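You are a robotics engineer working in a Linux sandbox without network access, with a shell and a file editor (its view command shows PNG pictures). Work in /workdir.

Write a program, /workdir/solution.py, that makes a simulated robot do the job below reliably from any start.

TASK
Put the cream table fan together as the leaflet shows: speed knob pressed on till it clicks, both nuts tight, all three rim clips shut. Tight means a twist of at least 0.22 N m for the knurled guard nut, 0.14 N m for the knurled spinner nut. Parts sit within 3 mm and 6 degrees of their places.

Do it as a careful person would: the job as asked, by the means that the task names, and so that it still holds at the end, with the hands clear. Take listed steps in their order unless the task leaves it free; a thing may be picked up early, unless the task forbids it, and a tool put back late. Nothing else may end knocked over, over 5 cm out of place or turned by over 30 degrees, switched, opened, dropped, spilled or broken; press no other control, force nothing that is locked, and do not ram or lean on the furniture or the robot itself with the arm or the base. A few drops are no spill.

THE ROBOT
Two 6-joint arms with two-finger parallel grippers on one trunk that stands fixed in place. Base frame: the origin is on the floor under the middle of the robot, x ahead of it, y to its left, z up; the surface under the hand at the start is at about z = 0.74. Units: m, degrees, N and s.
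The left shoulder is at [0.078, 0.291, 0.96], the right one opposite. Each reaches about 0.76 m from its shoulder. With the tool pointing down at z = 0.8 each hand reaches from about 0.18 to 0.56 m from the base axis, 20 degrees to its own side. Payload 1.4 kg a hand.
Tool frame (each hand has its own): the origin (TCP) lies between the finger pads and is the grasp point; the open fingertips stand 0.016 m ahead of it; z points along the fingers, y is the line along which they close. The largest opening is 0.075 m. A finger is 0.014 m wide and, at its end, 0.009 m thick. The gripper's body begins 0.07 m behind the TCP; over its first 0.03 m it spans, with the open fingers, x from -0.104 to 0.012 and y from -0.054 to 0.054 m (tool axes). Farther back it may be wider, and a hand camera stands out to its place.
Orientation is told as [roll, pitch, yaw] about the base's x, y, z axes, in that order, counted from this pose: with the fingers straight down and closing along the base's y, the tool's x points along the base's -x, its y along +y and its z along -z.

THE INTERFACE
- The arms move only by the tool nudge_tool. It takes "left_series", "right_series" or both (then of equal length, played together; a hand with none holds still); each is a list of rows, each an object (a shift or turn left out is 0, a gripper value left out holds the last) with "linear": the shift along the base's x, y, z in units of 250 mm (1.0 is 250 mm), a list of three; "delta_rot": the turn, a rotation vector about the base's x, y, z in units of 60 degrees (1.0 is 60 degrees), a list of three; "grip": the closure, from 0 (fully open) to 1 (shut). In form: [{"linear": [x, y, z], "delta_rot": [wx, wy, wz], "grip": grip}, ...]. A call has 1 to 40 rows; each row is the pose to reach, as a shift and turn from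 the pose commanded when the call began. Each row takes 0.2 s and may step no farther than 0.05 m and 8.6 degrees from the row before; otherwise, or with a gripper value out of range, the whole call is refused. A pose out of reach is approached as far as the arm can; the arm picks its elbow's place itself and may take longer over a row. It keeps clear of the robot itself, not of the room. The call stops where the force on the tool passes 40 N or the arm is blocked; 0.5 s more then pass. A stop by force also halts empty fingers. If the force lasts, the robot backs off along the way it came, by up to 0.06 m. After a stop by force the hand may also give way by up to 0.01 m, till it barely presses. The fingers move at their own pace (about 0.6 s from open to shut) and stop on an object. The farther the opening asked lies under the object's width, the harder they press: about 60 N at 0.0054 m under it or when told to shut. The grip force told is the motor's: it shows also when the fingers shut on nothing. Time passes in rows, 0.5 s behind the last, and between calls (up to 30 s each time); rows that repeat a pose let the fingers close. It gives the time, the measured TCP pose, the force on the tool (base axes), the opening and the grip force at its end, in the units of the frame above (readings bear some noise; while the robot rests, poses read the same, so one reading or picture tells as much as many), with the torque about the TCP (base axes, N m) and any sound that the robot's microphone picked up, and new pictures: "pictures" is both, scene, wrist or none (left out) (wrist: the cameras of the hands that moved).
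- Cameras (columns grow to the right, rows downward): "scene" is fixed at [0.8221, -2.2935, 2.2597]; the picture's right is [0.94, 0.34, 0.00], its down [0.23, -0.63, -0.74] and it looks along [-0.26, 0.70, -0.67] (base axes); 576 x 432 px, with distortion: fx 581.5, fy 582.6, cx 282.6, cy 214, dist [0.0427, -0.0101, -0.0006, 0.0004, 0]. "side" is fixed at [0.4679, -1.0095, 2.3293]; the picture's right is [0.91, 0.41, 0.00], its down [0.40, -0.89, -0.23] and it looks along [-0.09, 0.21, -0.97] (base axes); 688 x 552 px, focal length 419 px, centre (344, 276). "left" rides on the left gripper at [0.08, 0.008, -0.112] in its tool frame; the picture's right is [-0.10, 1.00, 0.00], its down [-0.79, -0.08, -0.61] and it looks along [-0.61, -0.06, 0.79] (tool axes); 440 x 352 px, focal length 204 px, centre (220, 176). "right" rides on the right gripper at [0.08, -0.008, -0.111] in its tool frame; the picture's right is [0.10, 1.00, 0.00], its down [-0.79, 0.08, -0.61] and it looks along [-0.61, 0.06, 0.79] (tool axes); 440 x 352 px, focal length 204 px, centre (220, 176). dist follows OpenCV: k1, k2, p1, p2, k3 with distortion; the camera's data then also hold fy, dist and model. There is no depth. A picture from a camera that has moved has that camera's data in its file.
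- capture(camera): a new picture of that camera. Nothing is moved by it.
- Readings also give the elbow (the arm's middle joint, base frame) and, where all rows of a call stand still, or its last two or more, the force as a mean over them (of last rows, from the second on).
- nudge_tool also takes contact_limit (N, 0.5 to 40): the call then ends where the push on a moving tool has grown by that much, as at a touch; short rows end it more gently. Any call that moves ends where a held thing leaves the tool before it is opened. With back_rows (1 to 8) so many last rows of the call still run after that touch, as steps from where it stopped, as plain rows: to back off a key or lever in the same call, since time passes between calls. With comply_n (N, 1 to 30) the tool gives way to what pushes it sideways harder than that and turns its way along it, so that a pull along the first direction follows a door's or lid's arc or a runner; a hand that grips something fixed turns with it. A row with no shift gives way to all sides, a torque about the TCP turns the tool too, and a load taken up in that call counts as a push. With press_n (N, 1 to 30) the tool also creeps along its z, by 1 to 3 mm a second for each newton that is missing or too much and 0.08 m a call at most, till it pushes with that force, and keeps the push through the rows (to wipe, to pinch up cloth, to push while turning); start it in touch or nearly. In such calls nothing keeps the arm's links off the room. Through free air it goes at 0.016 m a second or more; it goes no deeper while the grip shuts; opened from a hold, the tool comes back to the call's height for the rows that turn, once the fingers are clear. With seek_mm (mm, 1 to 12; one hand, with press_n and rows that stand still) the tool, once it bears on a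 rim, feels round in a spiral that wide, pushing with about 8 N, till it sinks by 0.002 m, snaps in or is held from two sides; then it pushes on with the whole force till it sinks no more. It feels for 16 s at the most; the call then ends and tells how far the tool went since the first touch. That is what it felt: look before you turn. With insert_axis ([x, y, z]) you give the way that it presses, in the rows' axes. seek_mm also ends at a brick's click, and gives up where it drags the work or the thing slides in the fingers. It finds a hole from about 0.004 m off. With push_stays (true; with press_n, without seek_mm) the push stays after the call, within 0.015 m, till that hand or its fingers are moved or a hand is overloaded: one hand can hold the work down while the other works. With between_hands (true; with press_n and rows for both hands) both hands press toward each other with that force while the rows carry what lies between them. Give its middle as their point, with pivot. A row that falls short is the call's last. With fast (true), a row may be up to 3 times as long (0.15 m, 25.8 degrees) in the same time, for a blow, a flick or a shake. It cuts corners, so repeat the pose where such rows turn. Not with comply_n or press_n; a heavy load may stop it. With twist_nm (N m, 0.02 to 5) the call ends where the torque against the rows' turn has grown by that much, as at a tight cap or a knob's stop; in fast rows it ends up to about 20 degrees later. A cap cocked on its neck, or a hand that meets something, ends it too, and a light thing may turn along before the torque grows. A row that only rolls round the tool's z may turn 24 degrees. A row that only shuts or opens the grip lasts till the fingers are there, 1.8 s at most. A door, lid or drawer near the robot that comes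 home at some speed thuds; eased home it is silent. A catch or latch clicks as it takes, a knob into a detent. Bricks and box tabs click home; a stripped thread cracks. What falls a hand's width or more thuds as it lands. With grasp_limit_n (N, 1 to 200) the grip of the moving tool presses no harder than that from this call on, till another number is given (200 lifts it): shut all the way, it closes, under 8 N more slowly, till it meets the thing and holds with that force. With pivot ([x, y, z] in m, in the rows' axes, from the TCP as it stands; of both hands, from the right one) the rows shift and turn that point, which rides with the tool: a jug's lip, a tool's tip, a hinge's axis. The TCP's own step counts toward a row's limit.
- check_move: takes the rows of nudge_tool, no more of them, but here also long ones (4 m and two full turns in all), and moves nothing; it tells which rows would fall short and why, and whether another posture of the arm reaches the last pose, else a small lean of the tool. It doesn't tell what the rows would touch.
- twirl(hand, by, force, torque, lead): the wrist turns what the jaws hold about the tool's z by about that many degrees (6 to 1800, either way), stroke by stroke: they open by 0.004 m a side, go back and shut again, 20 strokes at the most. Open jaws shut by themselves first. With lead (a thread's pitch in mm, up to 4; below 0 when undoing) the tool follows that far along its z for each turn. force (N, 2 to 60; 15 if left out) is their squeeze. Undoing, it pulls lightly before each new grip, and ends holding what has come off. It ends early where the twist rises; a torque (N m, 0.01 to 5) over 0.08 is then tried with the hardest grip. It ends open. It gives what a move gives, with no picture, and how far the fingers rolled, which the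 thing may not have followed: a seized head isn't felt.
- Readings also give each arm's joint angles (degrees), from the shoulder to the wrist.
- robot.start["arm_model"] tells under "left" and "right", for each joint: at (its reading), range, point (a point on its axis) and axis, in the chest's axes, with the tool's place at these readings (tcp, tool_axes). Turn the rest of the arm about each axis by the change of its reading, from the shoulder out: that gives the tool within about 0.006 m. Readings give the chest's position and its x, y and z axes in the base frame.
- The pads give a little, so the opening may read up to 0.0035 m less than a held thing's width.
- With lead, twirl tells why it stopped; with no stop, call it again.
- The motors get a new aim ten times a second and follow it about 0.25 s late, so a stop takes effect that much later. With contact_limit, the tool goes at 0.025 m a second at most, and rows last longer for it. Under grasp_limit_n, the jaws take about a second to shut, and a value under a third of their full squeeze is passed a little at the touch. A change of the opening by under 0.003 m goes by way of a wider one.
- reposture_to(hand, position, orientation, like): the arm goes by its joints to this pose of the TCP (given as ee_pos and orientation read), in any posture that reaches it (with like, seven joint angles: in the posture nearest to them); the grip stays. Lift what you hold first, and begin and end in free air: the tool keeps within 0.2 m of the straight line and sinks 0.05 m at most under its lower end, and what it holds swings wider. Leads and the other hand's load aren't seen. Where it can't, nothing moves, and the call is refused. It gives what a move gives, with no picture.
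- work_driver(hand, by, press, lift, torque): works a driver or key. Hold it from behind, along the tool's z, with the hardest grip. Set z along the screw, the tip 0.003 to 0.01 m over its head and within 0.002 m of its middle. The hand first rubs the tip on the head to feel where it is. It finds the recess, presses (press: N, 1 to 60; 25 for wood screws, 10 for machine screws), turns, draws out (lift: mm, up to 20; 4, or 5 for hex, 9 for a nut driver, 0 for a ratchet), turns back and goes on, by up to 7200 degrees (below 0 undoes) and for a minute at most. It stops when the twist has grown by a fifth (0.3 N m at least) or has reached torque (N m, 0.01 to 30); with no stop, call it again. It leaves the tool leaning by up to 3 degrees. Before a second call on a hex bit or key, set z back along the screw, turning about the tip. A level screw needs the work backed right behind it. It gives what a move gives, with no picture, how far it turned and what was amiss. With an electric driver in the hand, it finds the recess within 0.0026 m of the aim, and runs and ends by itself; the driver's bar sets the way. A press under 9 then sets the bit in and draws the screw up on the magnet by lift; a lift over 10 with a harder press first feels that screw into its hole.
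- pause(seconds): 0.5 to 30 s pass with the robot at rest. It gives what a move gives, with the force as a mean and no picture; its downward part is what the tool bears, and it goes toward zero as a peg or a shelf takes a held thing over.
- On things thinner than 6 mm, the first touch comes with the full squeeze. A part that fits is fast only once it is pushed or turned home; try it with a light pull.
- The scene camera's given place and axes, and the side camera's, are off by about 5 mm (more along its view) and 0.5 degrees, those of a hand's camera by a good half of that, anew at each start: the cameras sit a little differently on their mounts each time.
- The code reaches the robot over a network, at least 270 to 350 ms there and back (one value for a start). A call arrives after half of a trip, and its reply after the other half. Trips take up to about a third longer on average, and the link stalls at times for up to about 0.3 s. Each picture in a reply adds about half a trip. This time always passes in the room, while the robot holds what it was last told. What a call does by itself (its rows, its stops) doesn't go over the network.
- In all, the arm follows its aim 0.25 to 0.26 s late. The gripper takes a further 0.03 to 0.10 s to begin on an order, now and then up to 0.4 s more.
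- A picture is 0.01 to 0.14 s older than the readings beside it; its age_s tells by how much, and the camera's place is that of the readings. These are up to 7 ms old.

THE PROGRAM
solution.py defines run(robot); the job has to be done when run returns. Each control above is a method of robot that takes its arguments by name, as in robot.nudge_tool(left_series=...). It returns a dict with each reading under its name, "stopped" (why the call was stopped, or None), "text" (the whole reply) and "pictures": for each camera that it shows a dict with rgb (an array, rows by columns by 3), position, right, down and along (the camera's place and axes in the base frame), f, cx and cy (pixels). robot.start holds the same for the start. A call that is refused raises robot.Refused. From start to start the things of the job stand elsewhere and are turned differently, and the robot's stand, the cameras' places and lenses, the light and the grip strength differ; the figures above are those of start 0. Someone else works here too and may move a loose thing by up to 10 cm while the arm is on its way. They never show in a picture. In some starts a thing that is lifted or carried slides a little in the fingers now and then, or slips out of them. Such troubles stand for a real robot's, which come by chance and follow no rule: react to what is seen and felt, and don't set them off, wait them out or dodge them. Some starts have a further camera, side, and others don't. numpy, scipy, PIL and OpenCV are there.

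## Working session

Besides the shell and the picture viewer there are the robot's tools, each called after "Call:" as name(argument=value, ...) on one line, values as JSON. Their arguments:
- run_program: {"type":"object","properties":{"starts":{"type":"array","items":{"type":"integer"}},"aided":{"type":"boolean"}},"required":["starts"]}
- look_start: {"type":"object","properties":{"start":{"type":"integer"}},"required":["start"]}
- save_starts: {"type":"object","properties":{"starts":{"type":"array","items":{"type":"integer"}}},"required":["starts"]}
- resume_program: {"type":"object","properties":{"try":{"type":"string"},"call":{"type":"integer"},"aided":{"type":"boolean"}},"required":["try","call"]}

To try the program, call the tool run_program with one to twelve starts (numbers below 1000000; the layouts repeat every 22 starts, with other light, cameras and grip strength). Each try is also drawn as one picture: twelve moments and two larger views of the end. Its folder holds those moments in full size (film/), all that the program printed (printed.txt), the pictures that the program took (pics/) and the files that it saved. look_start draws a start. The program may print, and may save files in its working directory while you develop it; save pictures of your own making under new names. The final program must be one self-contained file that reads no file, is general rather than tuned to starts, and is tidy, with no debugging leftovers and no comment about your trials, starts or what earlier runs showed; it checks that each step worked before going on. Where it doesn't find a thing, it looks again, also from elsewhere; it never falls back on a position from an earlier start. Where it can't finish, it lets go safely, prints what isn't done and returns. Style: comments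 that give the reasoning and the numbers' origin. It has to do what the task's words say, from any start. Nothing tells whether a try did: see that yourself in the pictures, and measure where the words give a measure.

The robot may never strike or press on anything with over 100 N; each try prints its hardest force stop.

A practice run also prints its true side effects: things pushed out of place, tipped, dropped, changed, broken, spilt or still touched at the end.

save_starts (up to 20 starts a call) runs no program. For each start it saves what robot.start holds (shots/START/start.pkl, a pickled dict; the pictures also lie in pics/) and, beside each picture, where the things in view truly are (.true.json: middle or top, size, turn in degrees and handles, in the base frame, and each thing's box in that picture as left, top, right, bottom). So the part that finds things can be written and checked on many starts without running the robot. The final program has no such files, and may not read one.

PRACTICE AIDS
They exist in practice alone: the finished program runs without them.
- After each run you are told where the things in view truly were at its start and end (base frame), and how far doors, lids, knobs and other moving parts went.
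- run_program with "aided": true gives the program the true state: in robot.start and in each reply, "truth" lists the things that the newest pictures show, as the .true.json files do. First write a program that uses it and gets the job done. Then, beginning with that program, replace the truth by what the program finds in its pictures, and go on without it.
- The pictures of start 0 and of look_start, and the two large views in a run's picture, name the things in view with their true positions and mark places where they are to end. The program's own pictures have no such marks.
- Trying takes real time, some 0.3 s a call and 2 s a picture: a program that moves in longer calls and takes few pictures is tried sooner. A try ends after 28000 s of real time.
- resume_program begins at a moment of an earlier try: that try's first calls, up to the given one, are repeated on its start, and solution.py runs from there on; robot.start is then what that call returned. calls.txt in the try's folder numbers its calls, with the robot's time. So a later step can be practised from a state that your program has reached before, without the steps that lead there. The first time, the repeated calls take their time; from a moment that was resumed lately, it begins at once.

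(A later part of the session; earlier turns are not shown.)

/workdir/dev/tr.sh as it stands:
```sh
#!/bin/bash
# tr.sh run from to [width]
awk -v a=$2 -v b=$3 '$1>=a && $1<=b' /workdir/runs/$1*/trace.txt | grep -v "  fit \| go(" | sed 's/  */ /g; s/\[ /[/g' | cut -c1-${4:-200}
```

```bash
cd /workdir; cat src/g_find.py src/f_plan.py
```

```text
# ---------------------------------------------------------------- keeping track of the things

# The right hand's poses for a look round (the left one's are mirrored): bearing and distance from the
# shoulder, height, and the tool's azimuth from that bearing, its lean and its roll. They clear the
# finished fan, and swing every joint widely, which is what tells the joints' errors apart.
SURVEY = [(25, 0.24, 1.01, 0, 3, 0), (40, 0.27, 1.02, 0, 6, 70), (12, 0.27, 1.02, 0, 6, -70), (8, 0.35, 1.02, 0, 15, 0),
          (8, 0.42, 1.03, 10, 28, 55), (28, 0.46, 1.03, -10, 30, -50), (35, 0.39, 1.03, 0, 20, 0),
          (38, 0.36, 1.03, 40, 25, 0), (25, 0.37, 1.03, -45, 25, 0), (25, 0.27, 1.03, 0, 35, 0),
          (22, 0.48, 1.04, 0, 40, 0), (18, 0.33, 1.03, 30, 22, -80), (25, 0.31, 1.03, -30, 22, 80),
          (12, 0.35, 1.03, -50, 18, 0), (0, 0.33, 1.03, -28, 16, 0), (5, 0.27, 1.02, -35, 18, 0), (-10, 0.27, 1.02, 0, 14, 0)]
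# Support of a fit. In plain sight a shape gets 0.7 and more on its thing; the likest of all other things on the bench
# gets up to 0.45, and a place that the thing has left under 0.3.
PLAIN, SURE, THERE = 0.7, 0.57, 0.4
NEAR, FAR = (4, 3, 2, 1.5), (10, 8, 6, 4, 3, 2, 1.5)    # reaches of a fit


def steep(sight):
    return -2 * sight[:, 2]


class Finder(Cell):
    """Finds the things, and finds them again."""

    def __init__(self, robot):
        super().__init__(robot)
        rear = self.rear.shape
        self.head = Shape(marks=[m + FACE * UP for m in rear.marks] + [lathe((0.0036, 0.172), (0.0036, SHAFT_TOP))],
                          rings=[(ring + FACE * UP, kind) for ring, kind in rear.rings])

    def covers(self, *but):
        return [solid for t in self.things if t.pose is not None and t not in but for solid in t.covers()]

    def survey(self, swerve=0.0):
        """Pictures of the bench from both hands; the swerve (degrees) varies their places."""
        views = []
        for arm in self.arms:
            self.park(self.other(arm))
            for way, distance, height, azimuth, lean, roll in SURVEY:
                way = -arm.side * (way + swerve)
                p = np.r_[(arm.shoulder + distance * heading(way))[:2], height]
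                if self.go(arm, (p, tool(way - arm.side * azimuth, lean, -arm.side * roll))):
                    views.append(self.look(arm))
        self.park(self.right)
        return views

    def take_stock(self):
        """Calibrate the arms and find the fan and its parts, looking round again while any is missing."""
        views = []
        for swerve in (0.0, -10.0, 10.0):
            latest = self.survey(swerve)
            views = views[-len(latest):] + latest
            try:
                points = calibrate(self.arms, views, 1)
            except Trouble:
                continue
            # The floor's many spots tell what is level, and the things' feet how high the bench is.
            floor = fit_plane(points[points[:, 2] < 0.2], np.geomspace(0.1, 0.01, 8))
            shift, R = level(self.arms, views, floor, None)
            points = points @ R.T + shift
            for thing in self.things:
                thing.pose = None
            if all([self.locate(thing, latest, 0.008, 0.7) for thing in self.things]):
                break
        missing = [thing.name for thing in self.things if thing.pose is None]
        if missing:
            raise Trouble("not found: " + ", ".join(missing))
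        shift, R = level(self.arms, views, fit_plane(np.array([t.p for t in self.things]), [0.003, 0.002], 0.02), TABLE)
        points = points @ R.T + shift
        for thing in self.things:
            thing.pose = np.r_[(R @ thing.p + shift)[:2], TABLE], spin(thing.yaw)
            self.refit(thing, latest, [0.002, 0.002, 0, 0, 0, 2], NEAR[2:])
        self.add_to_area([circle(t.radius, 0, t.p[:2]) for t in self.things] + [self.fan.at(circle(0.03, 0, STEM[:2]))])
        self.map_clutter(latest, points)

    def map_clutter(self, views, spots):
        """Find what else stands about, from the views and from the spots that the calibration has found."""
        def foreign(points):    # the parts have the bench between them to themselves
            apart = np.min([thing.distance(points) for thing in self.things], 0) > 0.015
            return points[apart & ~inside(self.area, points[:, :2], 0.0)]

        guards = [guard.at(guard.outline) for guard in (self.rear, self.front)]
        top = relief(foreign(find_surfaces(views, self.covers() + guards)))
        top *= without_specks(top > 0, 300)     # a straight edge matches at any height, which leaves small islands
        spots = foreign(spots[(spots[:, 2] > TABLE + 0.012) & (spots[:, 2] < 1.2) & (spots[:, 0] > 0.17)])
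        if len(spots) > 3:
            top = np.maximum(top, relief(spots[cKDTree(spots).query(spots, 3)[0][:, 2] < 0.03]))
        self.clutter = relief_distance(top)

    def add_to_area(self, outlines):
        corners = np.concatenate([self.area] + [outline[:, :2] for outline in outlines])
        self.area = corners[hull_of(corners)]

    def place(self, thing, pose):
        """Note where a thing is, and so where all is that rides with it."""
        thing.pose, thing.strayed = pose, False
        if thing.holder:
            thing.in_hand = relative(thing.holder.pose(), pose)
        if thing.on_fan:
            thing.on_fan = relative(self.fan.pose, pose)
        for part in self.things:
            if thing is self.fan and part.on_fan:
                part.pose = compose(pose, part.on_fan)

    def match(self, thing, views, guess, doubt, reaches, axes=np.eye(3), pivot=None):
        """Fit a thing's shape, without noting the result."""
        doubt = np.array(doubt, float) * [1, 1, 1, 1, 1, bool(thing.period)]
        return fit(thing.shape, views, guess, doubt, reaches, self.covers(thing), axes, pivot)

    def track_clips(self, views, doubt):
        """Correct the front guard's turn, which only its clips show, by up to so many degrees."""
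        turned = tabs_turn(views, self.front.pose, np.arange(-doubt, doubt + 0.1), self.blue_covers())
        self.place(self.front, (self.front.p, self.front.pose[1] @ spin(turned or 0.0)))

    def blue_covers(self):
        """What is blue behind the front guard's clips, and must not be taken for them."""
        parts = [part for part in (self.propeller, self.knob) if part.pose is not None and not part.on_fan]
        return [part.at(lathe((part.radius, 0), (part.radius, part.height))) for part in parts]

    def refit(self, thing, views, doubt, reaches=NEAR):
        """Correct a thing's pose from pictures; returns whether they show it there."""
        found = self.match(thing, views, thing.pose, doubt, reaches)
        if found.support > THERE:
            self.place(thing, found.pose)
        return found.support > THERE

    def locate(self, thing, views, rise=0.001, tilt=0.0, near=None):
        """Seek a thing on the bench by its colour, and test the likeliest places by its outline.

        rise, tilt: doubt about the bench's height and slope; near: a point from which it cannot be far."""
        others = [t for t in self.things if t is not thing and t.pose is not None and not (t.strayed or t.on_fan)]

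        def allowed(feet):
            free = np.min([np.ones(len(feet))] + [t.distance(feet + 0.008 * UP) for t in others], 0) > 0.6 * thing.radius
            return free if near is None else free & (norm((feet - near)[:, :2]) < 0.2)

        yaws = np.arange(0, thing.period, 10.0) if thing.period and not thing.turn_in else [0.0]
        best = Fit(None, SURE)
        for _, guess in thing.sign.search(views, yaws, allowed, self.covers(thing))[:25]:
            doubt = [0.006, 0.006, rise, tilt, tilt, 5 * (len(yaws) > 1)]
            found = fit(thing.shape, views, guess, doubt, (7, 5, 4, 3, 2, 1.5), self.covers(thing))
            best = max(best, found, key=lambda f: f.support)
            if best.support > PLAIN:
                break
        turned = None if best.pose is None else 0.0
        if best.pose is not None and thing.turn_in:
            turned = thing.turn_in(views, best.pose, np.arange(-8.0, thing.period + 8), self.covers(thing))
        if turned is not None:
            self.place(thing, (best.pose[0], best.pose[1] @ spin(turned)))
        return turned is not None

    def find_again(self, thing):
        """Look for a thing round its last place, and failing that all over the bench."""
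        last, views = thing.p, []
        for arm in self.arms:
            self.park(self.other(arm))
            for side in (1, -1):
                across = side * heading(self.facing(arm, last) + 90)
                if self.watch(arm, last, lambda sight: steep(sight) + sight @ across, (0.25, 0.31), [thing]):
                    views.append(self.look(arm))
        self.park(self.right)
        if not (views and self.locate(thing, views, near=last)) and not self.locate(thing, views + self.survey()):
            raise Trouble(f"the {thing.name} is not to be seen")
        self.add_to_area([circle(0.012, 0, thing.p[:2])])

    def confirm(self, thing, views, doubt=0.004):
        """Make sure from close by that a loose thing is still where it was, and correct its pose."""
        if not self.refit(thing, views, [doubt, doubt, 0.001, 0, 0, 3], FAR[1:]):
            thing.strayed = True
            raise Trouble(f"the {thing.name} is not where it was")
        if thing is self.front:
            self.track_clips(views, 10)

    def track_fan(self, views):
        """Correct the fan's pose: pushes shift it by millimetres. The rear guard, once on, shows best where it is.

        The two arms disagree by a millimetre or two. The first view has the say, and the others are matched up
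        to it, so that they tell truly where a part is beside the fan."""
        guess = np.r_[self.fan.p[:2], TABLE], self.fan.pose[1]
        shape = self.head if self.rear.on_fan else self.fan.shape
        covers = self.covers(self.fan, self.rear)
        found = fit(shape, views, guess, [0.002, 0.002, 0.001, 0, 0, 1], NEAR, covers)
        if found.support < PLAIN:
            wide = fit(shape, views, guess, [0.006, 0.006, 0.001, 0, 0, 3], FAR, covers)
            found = wide if wide.support > found.support + 0.05 else found
        if len(views) > 1:
            found = fit(shape, views[:1], found.pose, [0.001, 0.001, 0.0005, 0, 0, 0.4], NEAR[1:], covers)
            for view in views[1:]:
                view.match_up(fit(shape, [view], found.pose, [0.0015] * 3 + [0.3] * 3, NEAR[1:], covers).pose, found.pose)
            found.support = fit(shape, views, found.pose, np.zeros(6), NEAR[-1:], covers).support
        # The wires of a guard in front hide much, and are not modelled: less support has to do.
        if found.support < THERE - 0.08:
            self.fan.strayed = True
            raise Trouble("the fan is not where it was")
        self.place(self.fan, found.pose)

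    def track_load(self, arm, views):
        """Correct the pose of what a hand holds. It can slide between the pads, and turn about their axis."""
        part = self.held(arm)
        pads, axes = arm.pose()
        doubt = np.array([0.002, 0.0007, 0.002, 1, 2, 1] if part is not self.rear else [0.002, 0.001, 0.002, 2, 2, 2])
        if not part.period:     # turning about its own axis would change nothing that is seen
            axes = np.c_[np.cross(axes[:, 1], part.pose[1][:, 2]), axes[:, 1], part.pose[1][:, 2]]
        # Each fit begins where the part was gripped. A camera tells distance badly, and errors would add up.
        guess = compose(arm.pose(), part.as_gripped)
        found = self.match(part, views, guess, doubt, NEAR, axes, pads)
        slid = found
        for slide in 3.5 * doubt * np.r_[np.zeros((1, 6)), np.eye(6), -np.eye(6)]:
            if slid.support < PLAIN:
                swing = turn(axes @ np.radians(slide[3:]))
                start = pads + axes @ slide[:3] + swing @ (guess[0] - pads), swing @ guess[1]
                slid = max(slid, self.match(part, views, start, 3 * doubt, FAR, axes, pads), key=lambda f: f.support)
        if slid.support > found.support + 0.07:
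            found, part.as_gripped = slid, relative(arm.pose(), slid.pose)
        if found.support < THERE + 0.05:
            raise Trouble(f"the {part.name} has shifted in the fingers")
        self.place(part, found.pose)


# ---------------------------------------------------------------- finding free ways

CHEST = box([0.0, 0.0, 0.86], [0.16, 0.45, 0.05])   # the plate that the shoulders stand on
GAP = 0.015                                         # least room on free ways: the soft arm cuts corners by a centimetre
FOREARM_BERTH = 0.03                                # the robot itself stops a hand 4 cm from the other forearm
NEIGHBOURS = unit(np.delete(np.transpose(grid(*[(-1.0, 0.0, 1.0)] * 3)), 13, 0))


class Cell(Body):
    """The robot among the things on the bench."""

    def __init__(self, robot):
        self.fan, self.knob, self.rear, self.nut = make_fan(), make_knob(), make_rear_guard(), make_guard_nut()
        self.propeller, self.spinner, self.front = make_propeller(), make_spinner(), make_front_guard()
        # The large ones first: where they stand, the small ones need not be sought.
        self.things = [self.fan, self.front, self.propeller, self.rear, self.nut, self.knob, self.spinner]
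        super().__init__(robot)
        self.area = np.zeros((0, 2))    # outline of a part of the bench that is sure to be free for the parts
        self.clutter = lambda points: np.ones(points.shape[:-1])    # distance to whatever else stands about
        self.mounts = {}        # camera's place on each hand, as it is read
        self.random = np.random.default_rng(0)
        for arm in self.arms:
            view = View(arm, robot.start["pictures"][arm.name], self.other(arm))
            self.mounts[arm.name] = relative(view.read_tool, view.read)

    def take(self, reply):
        super().take(reply)
        for thing in self.things:
            if thing.holder:
                thing.pose = compose(thing.holder.pose(), thing.in_hand)
        return reply

    def held(self, arm):
        return next((thing for thing in self.things if thing.holder is arm), None)

    def load(self, arm):
        """Points of what a hand holds, in its tool's frame."""
        thing = self.held(arm)
        return np.zeros((0, 3)) if thing is None else thing.in_hand[0] + thing.outline @ thing.in_hand[1].T

    def other_arm(self, arm):
        """Distance function of the other arm, with a centimetre to spare for the roughness of its balls."""
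        other = self.other(arm)
        centres, radii = arm_balls(other, other.joints(), other.width)
        few = np.r_[:FINGER_COUNT:7, FINGER_COUNT:len(radii)]
        centres, radii = centres[few], np.maximum(radii[few], 0.008) + 0.01
        radii[-FOREARM:] += FOREARM_BERTH
        return lambda points: (cdist(points.reshape(-1, 3), centres) - radii).min(1).reshape(points.shape[:-1])

    def between_arms(self, arm, centres, radii):
        """How far an arm's balls keep from the other arm."""
        return clearance([self.other_arm(arm)], centres, radii + FOREARM_BERTH * (np.arange(len(radii))[::-1] < FOREARM))

    def known_obstacles(self, arm, but=()):
        """Distance functions of the bench, the trunk and the things."""
        # A thing whose place is not known may stand anywhere on the bench.
        top = TABLE + max([0.0] + [thing.height for thing in self.things if thing.pose is None])
        things = [t.distance for t in self.things if t.pose is not None and t.holder is not arm and t not in but]
        return [lambda points: points[..., 2] - top, CHEST] + things

    def room(self, arm, q, margin):
        """Least distance between all else and the arm with its load, at true joint angles q; -1 out of reach."""
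        fine = arm.margin(q) > margin
        gap = np.full(fine.shape, -1.0)
        if fine.any():
            centres, radii = arm_balls(arm, q[fine], arm.width)
            p, R = arm.forward(q[fine])[:2]
            load = self.load(arm)
            centres, radii = np.concatenate([p[:, None] + load @ inverse(R), centres], 1), np.r_[np.zeros(len(load)), radii]
            gap[fine] = np.minimum(clearance(self.known_obstacles(arm) + [self.clutter], centres, radii),
                                   self.between_arms(arm, centres, radii))
            if len(load):       # what is carried tilts by 35 degrees at most, and stays over the bench
                spot, axes = compose((p, R), self.held(arm).in_hand)
                gap[fine] -= (axes[:, 2, 2] < 0.82) | ~inside(self.area, spot[:, :2], 0.0)
        return gap

    def escape(self, arm, q, room, gap):
        """The shortest straight move of the tool that gains room up to a gap, and loses none on the way."""
        here = room(q[None])[0]
        if here >= gap:
            return q[None]
        p, R = arm.forward(q)[:2]
        ways, lengths = np.r_[[-R[:, 2], unit(UP - R[:, 2])], NEIGHBOURS], np.arange(0.008, 0.081, 0.008)
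        paths = arm.solve(p + ways[:, None] * lengths[:, None], R)
        rooms = room(paths)
        marks = np.minimum(rooms, gap) - 0.05 * lengths + 0.001 * ways[:, 2:]
        marks[np.minimum.accumulate(rooms, 1) < here - 0.0005] = -1
        way, end = np.unravel_index(marks.argmax(), marks.shape)
        return np.r_[q[None], paths[way, :end + 1]] if marks[way, end] > here else q[None]

    def waypoints(self, arm, start, goal, count):
        """Random joint angles round the straight way: half of them anywhere, half with the tool above that way."""
        q = start + self.random.uniform(0, 1, (count, 1)) * (goal - start)
        noise = self.random.uniform(0.2, 1, (count, 1)) * self.random.normal(size=(count, 6))
        p, R = arm.forward(q)[:2]
        above = arm.solve(p + 0.09 * noise[:, :3] + self.random.uniform(0, 0.2, (count, 1)) * UP, turn(0.3 * noise[:, 3:]) @ R)
        return np.where(np.isfinite(above) & (np.arange(count) % 2 == 0)[:, None], above, q + 0.6 * noise)

    def connect(self, arm, start, goal, room, gap, rounds):
        """A path that keeps a gap, found by growing trees from both ends till they see each other; or None."""
        def leg(a, b):
            return np.linspace(a, b, 3 + int(np.abs(b - a).max() / 0.025))

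        def free(a, b):
            return all((room(leg(a, b)[part]) > gap).all() for part in (slice(2, None, 5), slice(None)))

        def pruned(chain):
            """The chain without the waypoints that are not needed, and with the others drawn in."""
            kept = [0]
            while kept[-1] < len(chain) - 1:
                kept.append(next((k for k in range(len(chain) - 1, kept[-1] + 1, -1) if free(chain[kept[-1]], chain[k])), kept[-1] + 1))
            chain = [chain[k] for k in kept]
            for share in (0.5, 0.3, 0.15):
                for k in range(1, len(chain) - 1):
                    nearer = chain[k] + share * ((chain[k - 1] + chain[k + 1]) / 2 - chain[k])
                    if free(chain[k - 1], nearer) and free(nearer, chain[k + 1]):
                        chain[k] = nearer
            return chain

        def apart(chains, q):
            weights = [1, 1, 1, 0.5, 0.4, 0.3]      # the joints near the shoulder move the hand most
            return cdist(np.array([chain[-1] for chain in chains]) * weights, q * weights)

        if free(start, goal):
            return leg(start, goal)
        trees = [[start]], [[goal]]                 # each branch is the chain of joint angles from its root
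        for k in range(rounds):
            tree, facing = trees[k % 2], trees[1 - k % 2]
            targets = self.waypoints(arm, start, goal, 20)
            roots = [tree[i] for i in apart(tree, targets).argmin(0)]
            ends = np.array([root[-1] for root in roots])
            steps = (targets - ends) / np.abs(targets - ends).max(1, keepdims=True)
            shoots = ends[:, None] + steps[:, None] * np.arange(0.025, 0.4, 0.025)[:, None]
            lengths = np.cumprod(room(shoots) > gap + 0.001, 1).sum(1)
            fresh = [root + [shoot[n - 2]] for root, shoot, n in zip(roots, shoots, lengths) if n > 1]
            tree += fresh
            if not fresh:
                continue
            distances = apart(facing, np.array([chain[-1] for chain in fresh]))
            for j in np.argsort(distances.min(0))[:5]:
                partner = facing[distances[:, j].argmin()]
                if free(fresh[j][-1], partner[-1]):
                    chain = pruned(fresh[j] + partner[::-1])[::1 - 2 * (k % 2)]
                    return np.concatenate([leg(a, b) for a, b in zip(chain, chain[1:])])
        return None

    def route(self, arm, goal):
        """Joint angles out into the free, through it (with a wide berth where there is room) and in to a goal; or None."""
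        start = arm.joints()
        room = lambda q: self.room(arm, q, min(3.0, arm.margin(start) - 0.5))
        if room(goal[None])[0] < 0:
            return None
        for gap, rounds in ((0.035, 10), (GAP, 120)):
            first, last = self.escape(arm, start, room, gap), self.escape(arm, goal, room, gap)[::-1]
            least = min(gap, *room(np.array([first[-1], last[0]])))
            if least > gap - GAP:
                middle = self.connect(arm, first[-1], last[0], room, least - 0.002, rounds)
                if middle is not None:
                    return [first, middle, last]
        return None

    def go(self, arm, pose):
        """Go to a pose on a free path, if there is one; returns whether there was."""
        pieces = self.route(arm, arm.solve(*pose))
        for piece, step in zip(pieces or [], (0.02, 0.035, 0.02)):
            stopped = len(piece) > 1 and self.follow(arm, piece[1:], step=step)["stopped"]
            if stopped:
                raise Trouble(f"the {arm.name} hand was {stopped}")
        return pieces is not None

    def travel(self, arm, pose):
        if not self.go(arm, pose):
            raise Trouble(f"the {arm.name} hand finds no free way to {np.round(pose[0], 3)}")

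    def send(self, arm, pose, width):
        """Send an empty hand to work at a pose, with its fingers so far open and the other hand out of the way."""
        self.park(self.other(arm))
        if abs(arm.width - width) > 0.002:
            self.grip(arm, width, 30)
        self.travel(arm, pose)

    def park(self, arm):
        """Take a hand out of the way: high, beside its shoulder."""
        rest = np.array([0.28, 0.38 * arm.side, 1.04]), tool(15 * arm.side, 22)
        if norm(arm.pose()[0] - rest[0]) > 0.03:
            self.travel(arm, rest)

    def facing(self, arm, point):
        return float(bearing(point - arm.shoulder))

    def camera(self, arm, p, R):
        """Where the camera is when the tool is at p, R."""
        eye, axes = self.mounts[arm.name]
        return p + apply(R, eye + arm.errors[6:9]), R @ axes

    def watch(self, arm, target, liking, distances=(0.16, 0.2, 0.25, 0.31), through=()):
        """Bring a hand to where its camera has a point in plain sight; returns whether there was such a place.

        liking: gives marks to the directions in which the camera would look.
        through: things that do not count as blocking the sight."""
        azimuth, lean, distance, roll = grid(self.facing(arm, target) + np.arange(-75, 76, 12.5),
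                                             np.arange(-10, 71, 8.0), distances, [-25.0, 0.0, 25.0])
        R = tool(azimuth, lean, roll)
        eye, axes = self.camera(arm, np.zeros(3), R)
        sight = axes @ unit([0, -0.38, 1])      # the part of the picture that the gripper leaves free
        p = target - distance[:, None] * sight - eye
        q = arm.solve(p, R)
        good = self.room(arm, q, 8.0) > GAP + 0.005
        # The other arm goes on working, and needs room for that.
        balls = arm_balls(arm, q[good], arm.width)
        good[good] = np.minimum(self.between_arms(arm, *balls), clearance([self.clutter], *balls)) > 0.04
        ray = target - sight[good, None] * (distance[good, None] * np.linspace(0.2, 0.85, 12))[..., None]
        good[good] = clearance(self.known_obstacles(arm, through)[2:] + [self.other_arm(arm), self.clutter], ray, 0.0) > 0.003
        marks = liking(sight) - 4 * distance - 0.002 * np.abs(roll) - 0.05 * norm(np.nan_to_num(q) - arm.joints())
        return any(self.go(arm, (p[k], R[k])) for k in [k for k in np.argsort(-marks) if good[k]][:3])
```

```bash
cd /workdir; cat dev/trace.py; ls runs | tail -15; ls runs/032_start131*; grep "XX\|!!\|TRUTH" runs/032_start131*/trace.txt | cut -c1-250
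```

```text
# ======== development tracing (not part of the final program)
import pickle as _pickle, time as _time, traceback as _tb
NAMES={'fan':'cream table fan','speed knob':'speed knob','rear guard':'rear guard','guard nut':'knurled guard nut','propeller':'blue propeller','spinner nut':'knurled spinner nut','front guard':'front guard'}
np.set_printoptions(linewidth=220,suppress=True,precision=3)
def mm(v): return (np.asarray(v,float)*1000).round(1)
class T:
    out=None; depth=0; n=0; clock=0; truth={}; fresh=set(); frame=None; b=None; hook=None
def say(*a):
    print('%4d %5.0f '%(T.n,T.clock)+'  '*T.depth+' '.join(str(x) for x in a),file=T.out,flush=True)
def extra(r):
    return ' | '.join(l for l in r['text'].split('\n') if l.strip() and not l.startswith(('left_','right_','chest','clock','left joints','right joints','truth')))[:300]
class Rec:
    def __init__(s,robot,file):
        s.r=robot; s.Refused=robot.Refused; s.start=robot.start; s.f=file; T.n=-1; s.keep('start',{},s.start)
    def keep(s,name,kw,r):
        T.n+=1; T.clock=r.get('clock',T.clock)
        if s.f:
            d=dict(r); d['pictures']={c:{k:v for k,v in p.items() if k!='rgb'} for c,p in (r.get('pictures') or {}).items()}
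            _pickle.dump((name,kw,d),s.f); s.f.flush()
        t=r.get('truth') or []
        if isinstance(t,dict): t=t.get('things',[])
        T.fresh=(T.fresh if name=='capture' else set())|({x['name'] for x in t} if r.get('pictures') else set())
        for x in t: T.truth[x['name']]=x
        if name=='nudge_tool':
            e=extra(r); h='left' if 'left_series' in kw else 'right'
            if e or r['stopped']: say('!!',h,r['stopped'],'|',e,'F',r[h+'_wrist_force'],'T',r[h+'_torque'])
        if T.hook: T.hook()
    def __getattr__(s,name):
        def f(**kw):
            r=getattr(s.r,name)(**kw); s.keep(name,kw,r); return r
        return f
def raw_truth(t):
    x=T.truth.get(NAMES[t.name])
    if not x: return None
    c=np.array(x['centre'])
    if t.name=='fan': c=c+0.03*heading(x['yaw']+90)
    return np.r_[c[:2],x['foot_top_z'][0]],x['yaw']+(6 if t.name=='propeller' else 0),x['tilt']
def true_of(t):
    r=raw_truth(t)
    if r is None or T.frame is None: return None
    a,s=T.frame; return spin(a)@r[0]+s,r[1]+a,r[2]
def vs(t):
    if t.pose is None: return 'None'
    s='%s y%.1f t%.1f'%(mm(t.p),t.yaw,t.tilt); r=true_of(t)
    if r and NAMES[t.name] in T.fresh:
        s+=' err%s'%mm(t.p-r[0])+(' y%.1f'%wrap(t.yaw-r[1],t.period) if t.period else '')+' tt%s'%r[2]
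        f=T.b.fan
        if t is not f and NAMES['fan'] in T.truth and norm((t.p-f.p)[:2])<0.12 and (t.holder or t.on_fan):
            a,c=raw_truth(t),raw_truth(f); s+=' | on fan %s true %s y%.0f'%(mm(relative(f.pose,t.pose)[0]),mm(spin(-c[1])@(a[0]-c[0])),a[1]-c[1])
    return s
def brief(x):
    if isinstance(x,(Thing,Arm)): return x.name
    if isinstance(x,Plan): return 'Plan(%.2f %s row%d way%d turn%d)'%(x.mark,x.arm and x.arm.name,x.row,x.way,x.turned)
    if isinstance(x,Drag): return 'Drag(%.2f %s b%d %s)'%(x.mark,x.arm.name,x.blade,mm(x.hubs[-1]-x.hubs[0]))
    if isinstance(x,(float,np.floating)): return '%.4g'%x
    if isinstance(x,np.ndarray): return str(x) if x.size<4 else '.'
    if isinstance(x,View): return 'v'
    if isinstance(x,dict): return 'stopped' if x.get('stopped') else '{}'
    if isinstance(x,(tuple,list)): return '('+','.join(map(brief,x[:7]))+')'
    if callable(x): return 'f'
    return str(x)
def traced(name,enter=False,more=None):
    if not hasattr(Fitter,name): return
    f=getattr(Fitter,name)
    def g(s,*a,**k):
        head=name+'('+','.join(map(brief,a))+')'; t0=_time.process_time()
        if enter: say(head); T.depth+=1
        try: r=f(s,*a,**k)
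        except Trouble as e:
            T.depth-=enter; say('XX',name,e); raise
        T.depth-=enter; dt=_time.process_time()-t0
        if not enter or r is not None or more: say('=' if enter else head,'->',brief(r),more(s,r,*a) if more else '','cpu%.0f'%dt if dt>3 else '')
        return r
    g.__name__=name; setattr(Fitter,name,g)
for n in 'fit_knob fit_rear_guard fit_guard_nut fit_propeller fit_spinner fit_front_guard shut_clips clear_hands look_ahead fetch pick relay set_down drag find_again bring align lower feel_in lift_off put_on start_nut clip_views turn_front push_clip rescue touch shift make_room'.split(): traced(n,True)
for n in 'plan_drag watch settle seated is_shut measure_nut stroke_ease pusher'.split(): traced(n)
for n in 'confirm locate'.split(): traced(n,more=lambda s,r,t,*a:vs(t))
traced('refit',more=lambda s,r,t,*a:vs(t))
traced('track_fan',more=lambda s,r,*a:vs(s.fan))
traced('track_load',more=lambda s,r,arm,*a:vs(s.held(arm)))
traced('grip',more=lambda s,r,arm,*a:'w%s F%s'%(mm(arm.width),r[arm.name+'_grasp_force']))
traced('swing',more=lambda s,r,arm,*a:'T%s az%.0f'%(r[arm.name+'_torque'],bearing(arm.pose()[1][:,1])-90))
traced('track_clips',more=lambda s,r,*a:vs(s.front))
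traced('lean_on',more=lambda s,r,arm,*a:'p%s F%s'%(mm(arm.pose()[0]),r[arm.name+'_wrist_force']))
traced('go',more=lambda s,r,arm,pose:'off%s lag%s'%(mm(arm.pose()[0]-pose[0]),mm(arm.aim[0]-arm.read[0])))
def _stock(s,r):
    if T.truth:
        ts=[t for t in s.things if raw_truth(t)]; A=np.array([raw_truth(t)[0] for t in ts]); B=np.array([t.p for t in ts]); a,b=A-A.mean(0),B-B.mean(0)
        ang=np.degrees(np.arctan2(np.cross(a,b)[:,2].sum(),(a*b)[:,:2].sum())); T.frame=ang,B.mean(0)-spin(ang)@A.mean(0); T.fresh=set(NAMES.values())
        say('frame',ang.round(2),mm(T.frame[1]))
    for t in s.things: say(t.name,vs(t))
    return ''
traced('take_stock',True,_stock)
_fit=fit
_rd=relief_distance
def relief_distance(top):
    np.save('clutter.npy',top.astype('u1')); return _rd(top)
def dump(*x):
    if T.dump: _pickle.dump((T.n,)+x,T.dump); T.dump.flush()
def _state():
    b=T.b; ch=lambda c:(c.home,c.limits,c.points,c.axes,c.tcp,c.frame)
    return dict(things={t.name:(t.pose,t.holder and t.holder.name,t.in_hand,t.on_fan,t.strayed) for t in b.things},arms=[(ch(a.levelled),a.errors,a.q,a.trailing,a.read,a.width) for a in b.arms],
                truth=dict(T.truth),fresh=set(T.fresh),frame=T.frame,area=b.area)
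def _views(views): return [{**{k:x for k,x in v.__dict__.items() if k in('q','trailing','width','read_tool','f','centre','read','p','R','n')},'hand':v.arm.name,'others':[o.astype('f4') for o in v.others]} for v in views]
_look=Fitter.look
def _l(s,arm):
    v=_look(s,arm); v.n=T.n; return v
Fitter.look=_l
_locate=Fitter.locate
def _lo(s,thing,views,*a,**k):
    dump('locate',thing.name,_views(views),a,k,_state(),None); T.quiet=True
    try: return _locate(s,thing,views,*a,**k)
    finally: T.quiet=False
Fitter.locate=_lo
T.dump=None; T.quiet=False
def fit(shape,views,guess,doubt,reaches,covers=(),axes=np.eye(3),pivot=None):
    r=_fit(shape,views,guess,doubt,reaches,covers,axes,pivot); name=next((t.name for t in T.b.things if t.shape is shape),'head')
    if not T.quiet: dump('fit',name,_views(views),(guess,doubt,reaches,[c.astype('f4') for c in covers],axes),(r.pose,r.support),_state())
    say('  fit',name,len(views),'s%.2f'%r.support,mm(r.pose[0]-guess[0]),np.degrees(rotvec(r.pose[1]@guess[1].T)).round(1))
    return r
def tell_truth(s,things):
    if not T.truth: return
    s.robot.capture(camera='scene')
    for t in things:
        x=T.truth.get(NAMES[t.name]); f=raw_truth(s.fan)
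        if x: say('TRUTH',t.name,'fresh' if x['name'] in T.fresh else 'old',x['centre'],'z',x['foot_top_z'],'yaw',x['yaw'],'tilt',x['tilt'],'from fan',mm(spin(-f[1])@(np.array(x['centre'])-f[0])))
_clear=Fitter.clear_hands
def _cl(s):
    tell_truth(s,[t for t in s.things if t.strayed or t.holder]); return _clear(s)
_cl.__name__='clear_hands'; Fitter.clear_hands=_cl
class Enough(BaseException): pass
_again=Fitter.find_again
def _ag(s,thing):
    try: return _again(s,thing)
    except Trouble:
        T.lost+=1
        if T.truth and T.lost>=LOST:
            tell_truth(s,[thing]); raise Enough
        raise
T.lost=0; LOST=1
Fitter.find_again=_ag
_init=Fitter.__init__
def _i(s,robot): T.b=s; _init(s,robot)
Fitter.__init__=_i
def stop_after(name):
    f=getattr(Fitter,name)
    def g(s,*a):
        try: f(s,*a)
        finally: raise Enough
    g.__name__=name; setattr(Fitter,name,g)
_run=run
def run(robot):
    T.out=open('trace.txt','w'); T.dump=open('dump.pkl','wb'); t0=_time.time()
    try: _run(Rec(robot,open('log.pkl','wb')))
    except Enough: print('ended early: lost')
    finally: print('calls',T.n,'clock',T.clock,'real %.0f cpu %.0f'%(_time.time()-t0,_time.process_time()))
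031_start86
031_start87
031_start98
032_start114
032_start120
032_start121
032_start123
032_start124
032_start125
032_start126
032_start127
032_start128
032_start129
032_start130
032_start131
calls.txt
clutter.npy
dump.pkl
film
film.png
log.pkl
pics
printed.txt
solution.py
trace.txt
  99   219       !! left None | heard: snap F [-0.5, -0.7, 0.1] T [0.07, 0.14, 0.01]
 145   314       XX confirm the guard nut is not where it was
 145   314     XX pick the guard nut is not where it was
 145   314   XX fetch the guard nut is not where it was
 145   314 XX fit_guard_nut the guard nut is not where it was
 146   314 TRUTH guard nut fresh [0.508, 0.162, 0.747] z [0.74, 0.755] yaw -115.0 tilt 0 from fan [ 128.3 -175.5    7. ]
 386   989   !! left stopped in row 20 (left hand): the torque grew by the amount asked; the commanded pose is now the measured one | stopped in row 20 (left hand): the torque grew by the amount asked; the commanded pose is now the measured one F [0.
 393  1008   !! left stopped in row 13 (left hand): the torque grew by the amount asked; the commanded pose is now the measured one | stopped in row 13 (left hand): the torque grew by the amount asked; the commanded pose is now the measured one F [-0
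 405  1031         XX confirm the propeller is not where it was
 405  1031       XX pick the propeller is not where it was
 405  1031     XX fetch the propeller is not where it was
 405  1031   XX put_on the propeller is not where it was
 405  1031 XX fit_propeller the propeller is not where it was
 406  1031 TRUTH propeller fresh [0.73, -0.11, 0.753] z [0.74, 0.766] yaw 53.0 tilt 0 from fan [-218.  -122.7   13. ]
 408  1040   !! right stopped in row 19 (right hand): the arm was blocked; the commanded pose is now the measured one | stops so far: 1 | stopped in row 19 (right hand): the arm was blocked; the commanded pose is now the measured one F [0.9, -0.3, 1.
 408  1040   XX go the right hand was stopped in row 19 (right hand): the arm was blocked; the commanded pose is now the measured one
 408  1040 XX clear_hands the right hand was stopped in row 19 (right hand): the arm was blocked; the commanded pose is now the measured one
 409  1040 TRUTH propeller fresh [0.73, -0.11, 0.753] z [0.74, 0.766] yaw 54.0 tilt 0 from fan [-218.  -122.7   13. ]
 410  1046   !! left None | stops so far: 1 F [-4.5, 1.5, -0.3] T [0.0, 0.0, -0.02]
 411  1048   !! left None | stops so far: 1 F [4.6, -1.1, -1.0] T [-0.01, -0.02, -0.02]
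 413  1050   !! left None | stops so far: 1 F [3.4, -1.0, -0.8] T [-0.01, 0.06, 0.0]
 414  1051   !! left None | stops so far: 1 F [-1.4, 0.8, 0.1] T [-0.06, -0.02, 0.01]
 415  1053   !! left None | stops so far: 1 F [6.5, -3.9, -0.3] T [-0.02, 0.03, -0.03]
 417  1055   !! left None | stops so far: 1 F [5.7, -2.1, 0.0] T [0.02, 0.04, 0.02]
 418  1061   !! left None | stops so far: 1 F [0.7, -0.2, 0.5] T [-0.03, 0.01, -0.05]
 419  1066   !! right stopped in row 17 (right hand): the arm was blocked; the commanded pose is now the measured one | stops so far: 2 | stopped in row 17 (right hand): the arm was blocked; the commanded pose is now the measured one F [-1.8, -0.7, -
 419  1066   XX go the right hand was stopped in row 17 (right hand): the arm was blocked; the commanded pose is now the measured one
 419  1066   XX watch the right hand was stopped in row 17 (right hand): the arm was blocked; the commanded pose is now the measured one
 419  1066 XX find_again the right hand was stopped in row 17 (right hand): the arm was blocked; the commanded pose is now the measured one
 420  1066 TRUTH propeller fresh [0.73, -0.11, 0.753] z [0.74, 0.766] yaw 54.0 tilt 0 from fan [-218.  -122.7   13. ]
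```

```bash
cd /workdir; dev/tr.sh 032_start131 394 408 220; grep " go(" runs/032_start131/trace.txt | tail -3;  sed -n '400,410p' runs/032_start131/calls.txt | cut -c1-200; cat dev/pic.py; ls runs/032_start131/pics | tail; cat dev/st.py
```

```text
 394 1010 lean_on(left) -> {} p[449.1 -72.2 910.7] F[-0.8, 2.4, 0.0] 
 395 1011 grip(left,0.0562) -> {} w57.0 F0.0 
 397 1013 track_fan((v)) -> None [457.6 -73.3 741.6] y134.4 t0.0 err[-0.3 0.1 1.6] y-0.3 tt0 
 397 1013 refit(guard nut,(v),(0.0005,0.0005,0.002,1,1,0)) -> True [457.6 -73.4 892.5] y0.0 t0.3 err[0.7 -0.3 0.5] tt0 | on fan [-0.1 0. 150.9] true [0.9 0.4 152. ] y-252 
 397 1013 measure_nut(left,guard nut,[0. 0. 0.151]) -> 0.0001764 
 397 1013 fit_propeller()
 397 1013 put_on(propeller,[0. 0. 0.169],None,0.0495,0.0335)
 397 1013 fetch(propeller,{},None)
 397 1013 pick(propeller,Plan(1.65 right row9 way32 turn0))
 400 1022 grip(right,0.0636,30) -> {} w64.1 F0.2 
 403 1028 refit(propeller,(v),(0.004,0.004,0.001,0,0,3),(8,6,4,3,2,1.5)) -> True [709.2 -133.5 737.3] y45.7 t0.0 err[9.7 6.4 -2.7] y-0.1 tt0 
 403 1028 confirm(propeller,(v)) -> None [709.2 -133.5 737.3] y45.7 t0.0 err[9.7 6.4 -2.7] y-0.1 tt0 
 405 1031 refit(propeller,(v),(0.002,0.002,0.001,0,0,3),(8,6,4,3,2,1.5)) -> False [709.2 -133.5 737.3] y45.7 t0.0 err[10.8 8.4 -2.7] y-10.1 tt0 
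 405 1031 XX confirm the propeller is not where it was
 405 1031 XX pick the propeller is not where it was
 405 1031 XX fetch the propeller is not where it was
 405 1031 XX put_on the propeller is not where it was
 405 1031 XX fit_propeller the propeller is not where it was
 406 1031 TRUTH propeller fresh [0.73, -0.11, 0.753] z [0.74, 0.766] yaw 53.0 tilt 0 from fan [-218. -122.7 13. ]
 406 1031 clear_hands()
 408 1040 !! right stopped in row 19 (right hand): the arm was blocked; the commanded pose is now the measured one | stops so far: 1 | stopped in row 19 (right hand): the arm was blocked; the commanded pose is now the me
 408 1040 XX go the right hand was stopped in row 19 (right hand): the arm was blocked; the commanded pose is now the measured one
 408 1040 XX clear_hands the right hand was stopped in row 19 (right hand): the arm was blocked; the commanded pose is now the measured one
 411  1048   go(left,([ 0.645 -0.062  0.819],.)) -> True off[3.5 1.5 0. ] lag[-3.4 -1.8 -0.1] 
 415  1053   go(left,([ 0.645 -0.062  0.819],.)) -> True off[ 1.9  5.4 -6.2] lag[-0.4 -3.1  6.3] 
 418  1061   go(left,([0.28 0.38 1.04],.)) -> True off[ 3.8  1.6 -0.2] lag[-3.7 -1.9  0.2] 
400 1021.9 s nudge_tool
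401 1026.9 s nudge_tool
402 1028.4 s nudge_tool
403 1028.7 s capture
404 1031.3 s nudge_tool
405 1031.7 s capture
406 1032.2 s capture
407 1034.4 s nudge_tool
408 1039.6 s nudge_tool
409 1039.9 s capture
410 1045.9 s nudge_tool
"pic.py ncol scale run:call[:hand] ...: tiles the pictures of calls (turned upright) into pics/a.png"
import sys; sys.path.insert(0,'/workdir/dev')
from again import *
ims=[]
Ls={}
for a in sys.argv[3:]:
    run,n=a.split(':')[:2]; n=int(n); L=Ls.setdefault(run,None) or log(run); Ls[run]=L
    k=numbers(run)[sum(bool(x[2]['pictures']) for x in L[:n])]
    for c in L[n][2]['pictures']:
        if len(a.split(':'))>2 and c!=a.split(':')[2]: continue
        im=cv2.imread(folder(run)+f'/pics/{k}_{c}.png')
        if c in('left','right'): im=im[::-1,::-1]
        im=cv2.resize(im,None,fx=float(sys.argv[2]),fy=float(sys.argv[2]),interpolation=cv2.INTER_CUBIC)
        cv2.putText(im,a,(4,14),0,0.45,(0,255,255),1); ims.append(im)
tile(ims,int(sys.argv[1]))
456_scene.json
456_scene.png
459_scene.json
459_scene.png
462_left.json
462_left.png
466_left.json
466_left.png
470_scene.json
470_scene.png
"states from dump.pkl: D=dumps(run); b=build(run,entry,cls); views(run,b,entry)"
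import sys,pickle,glob,os; sys.path.insert(0,'/workdir/dev')
from dry import *
from again import log,folder,tile,numbers,show
def dumps(run):
    D=[]; f=open(folder(run)+'/dump.pkl','rb')
    while True:
        try: D.append(pickle.load(f))
        except Exception: return D
def at(D,n,name=None,kind=None): return [d for d in D if d[0]<=n and name in(None,d[2]) and kind in(None,d[1])][-1]
_L={}
def LOG(run):
    if run not in _L: _L[run]=log(run)
    return _L[run]
class Start:
    Refused=ZeroDivisionError
    def __init__(s,run):
        s.start=dict(LOG(run)[0][2]); s.start['pictures']={c:dict(p,rgb=np.zeros((352,440,3),np.uint8)) for c,p in s.start['pictures'].items()}
def build(run,D,d,cls=Dry):
    b=cls(Start(run)); s=d[6]
    for a,(ch,err,q,tr,read,w) in zip(b.arms,s['arms']):
        a.levelled=Chain(*ch); a.set_errors(err); a.q,a.trailing,a.read,a.width=q,tr,read,w; a.aim=read
    for t in b.things:
        t.pose,h,t.in_hand,t.on_fan,t.strayed=s['things'][t.name][:5]; t.holder=h and getattr(b,h); t.as_gripped=t.in_hand
    b.area=s['area']; f=folder(run)+'/clutter.npy'
    if os.path.exists(f): b.clutter=relief_distance(np.load(f).astype('f4'))
    b.truth,b.frame=s['truth'],s['frame']
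    return b
def picture(run,n,hand):
    L=LOG(run); k=numbers(run)[sum(bool(x[2]['pictures']) for x in L[:n])]
    return cv2.imread(folder(run)+f'/pics/{k}_{hand}.png')[...,::-1].copy()
def views(run,b,d):
    out=[]
    for s in d[3]:
        v=View.__new__(View); v.__dict__.update(s); v.arm=getattr(b,s['hand']); v.rgb=picture(run,s['n'],s['hand']); v._levels=v._covered=None; out.append(v)
    return out
import core; core.fit=fit
```

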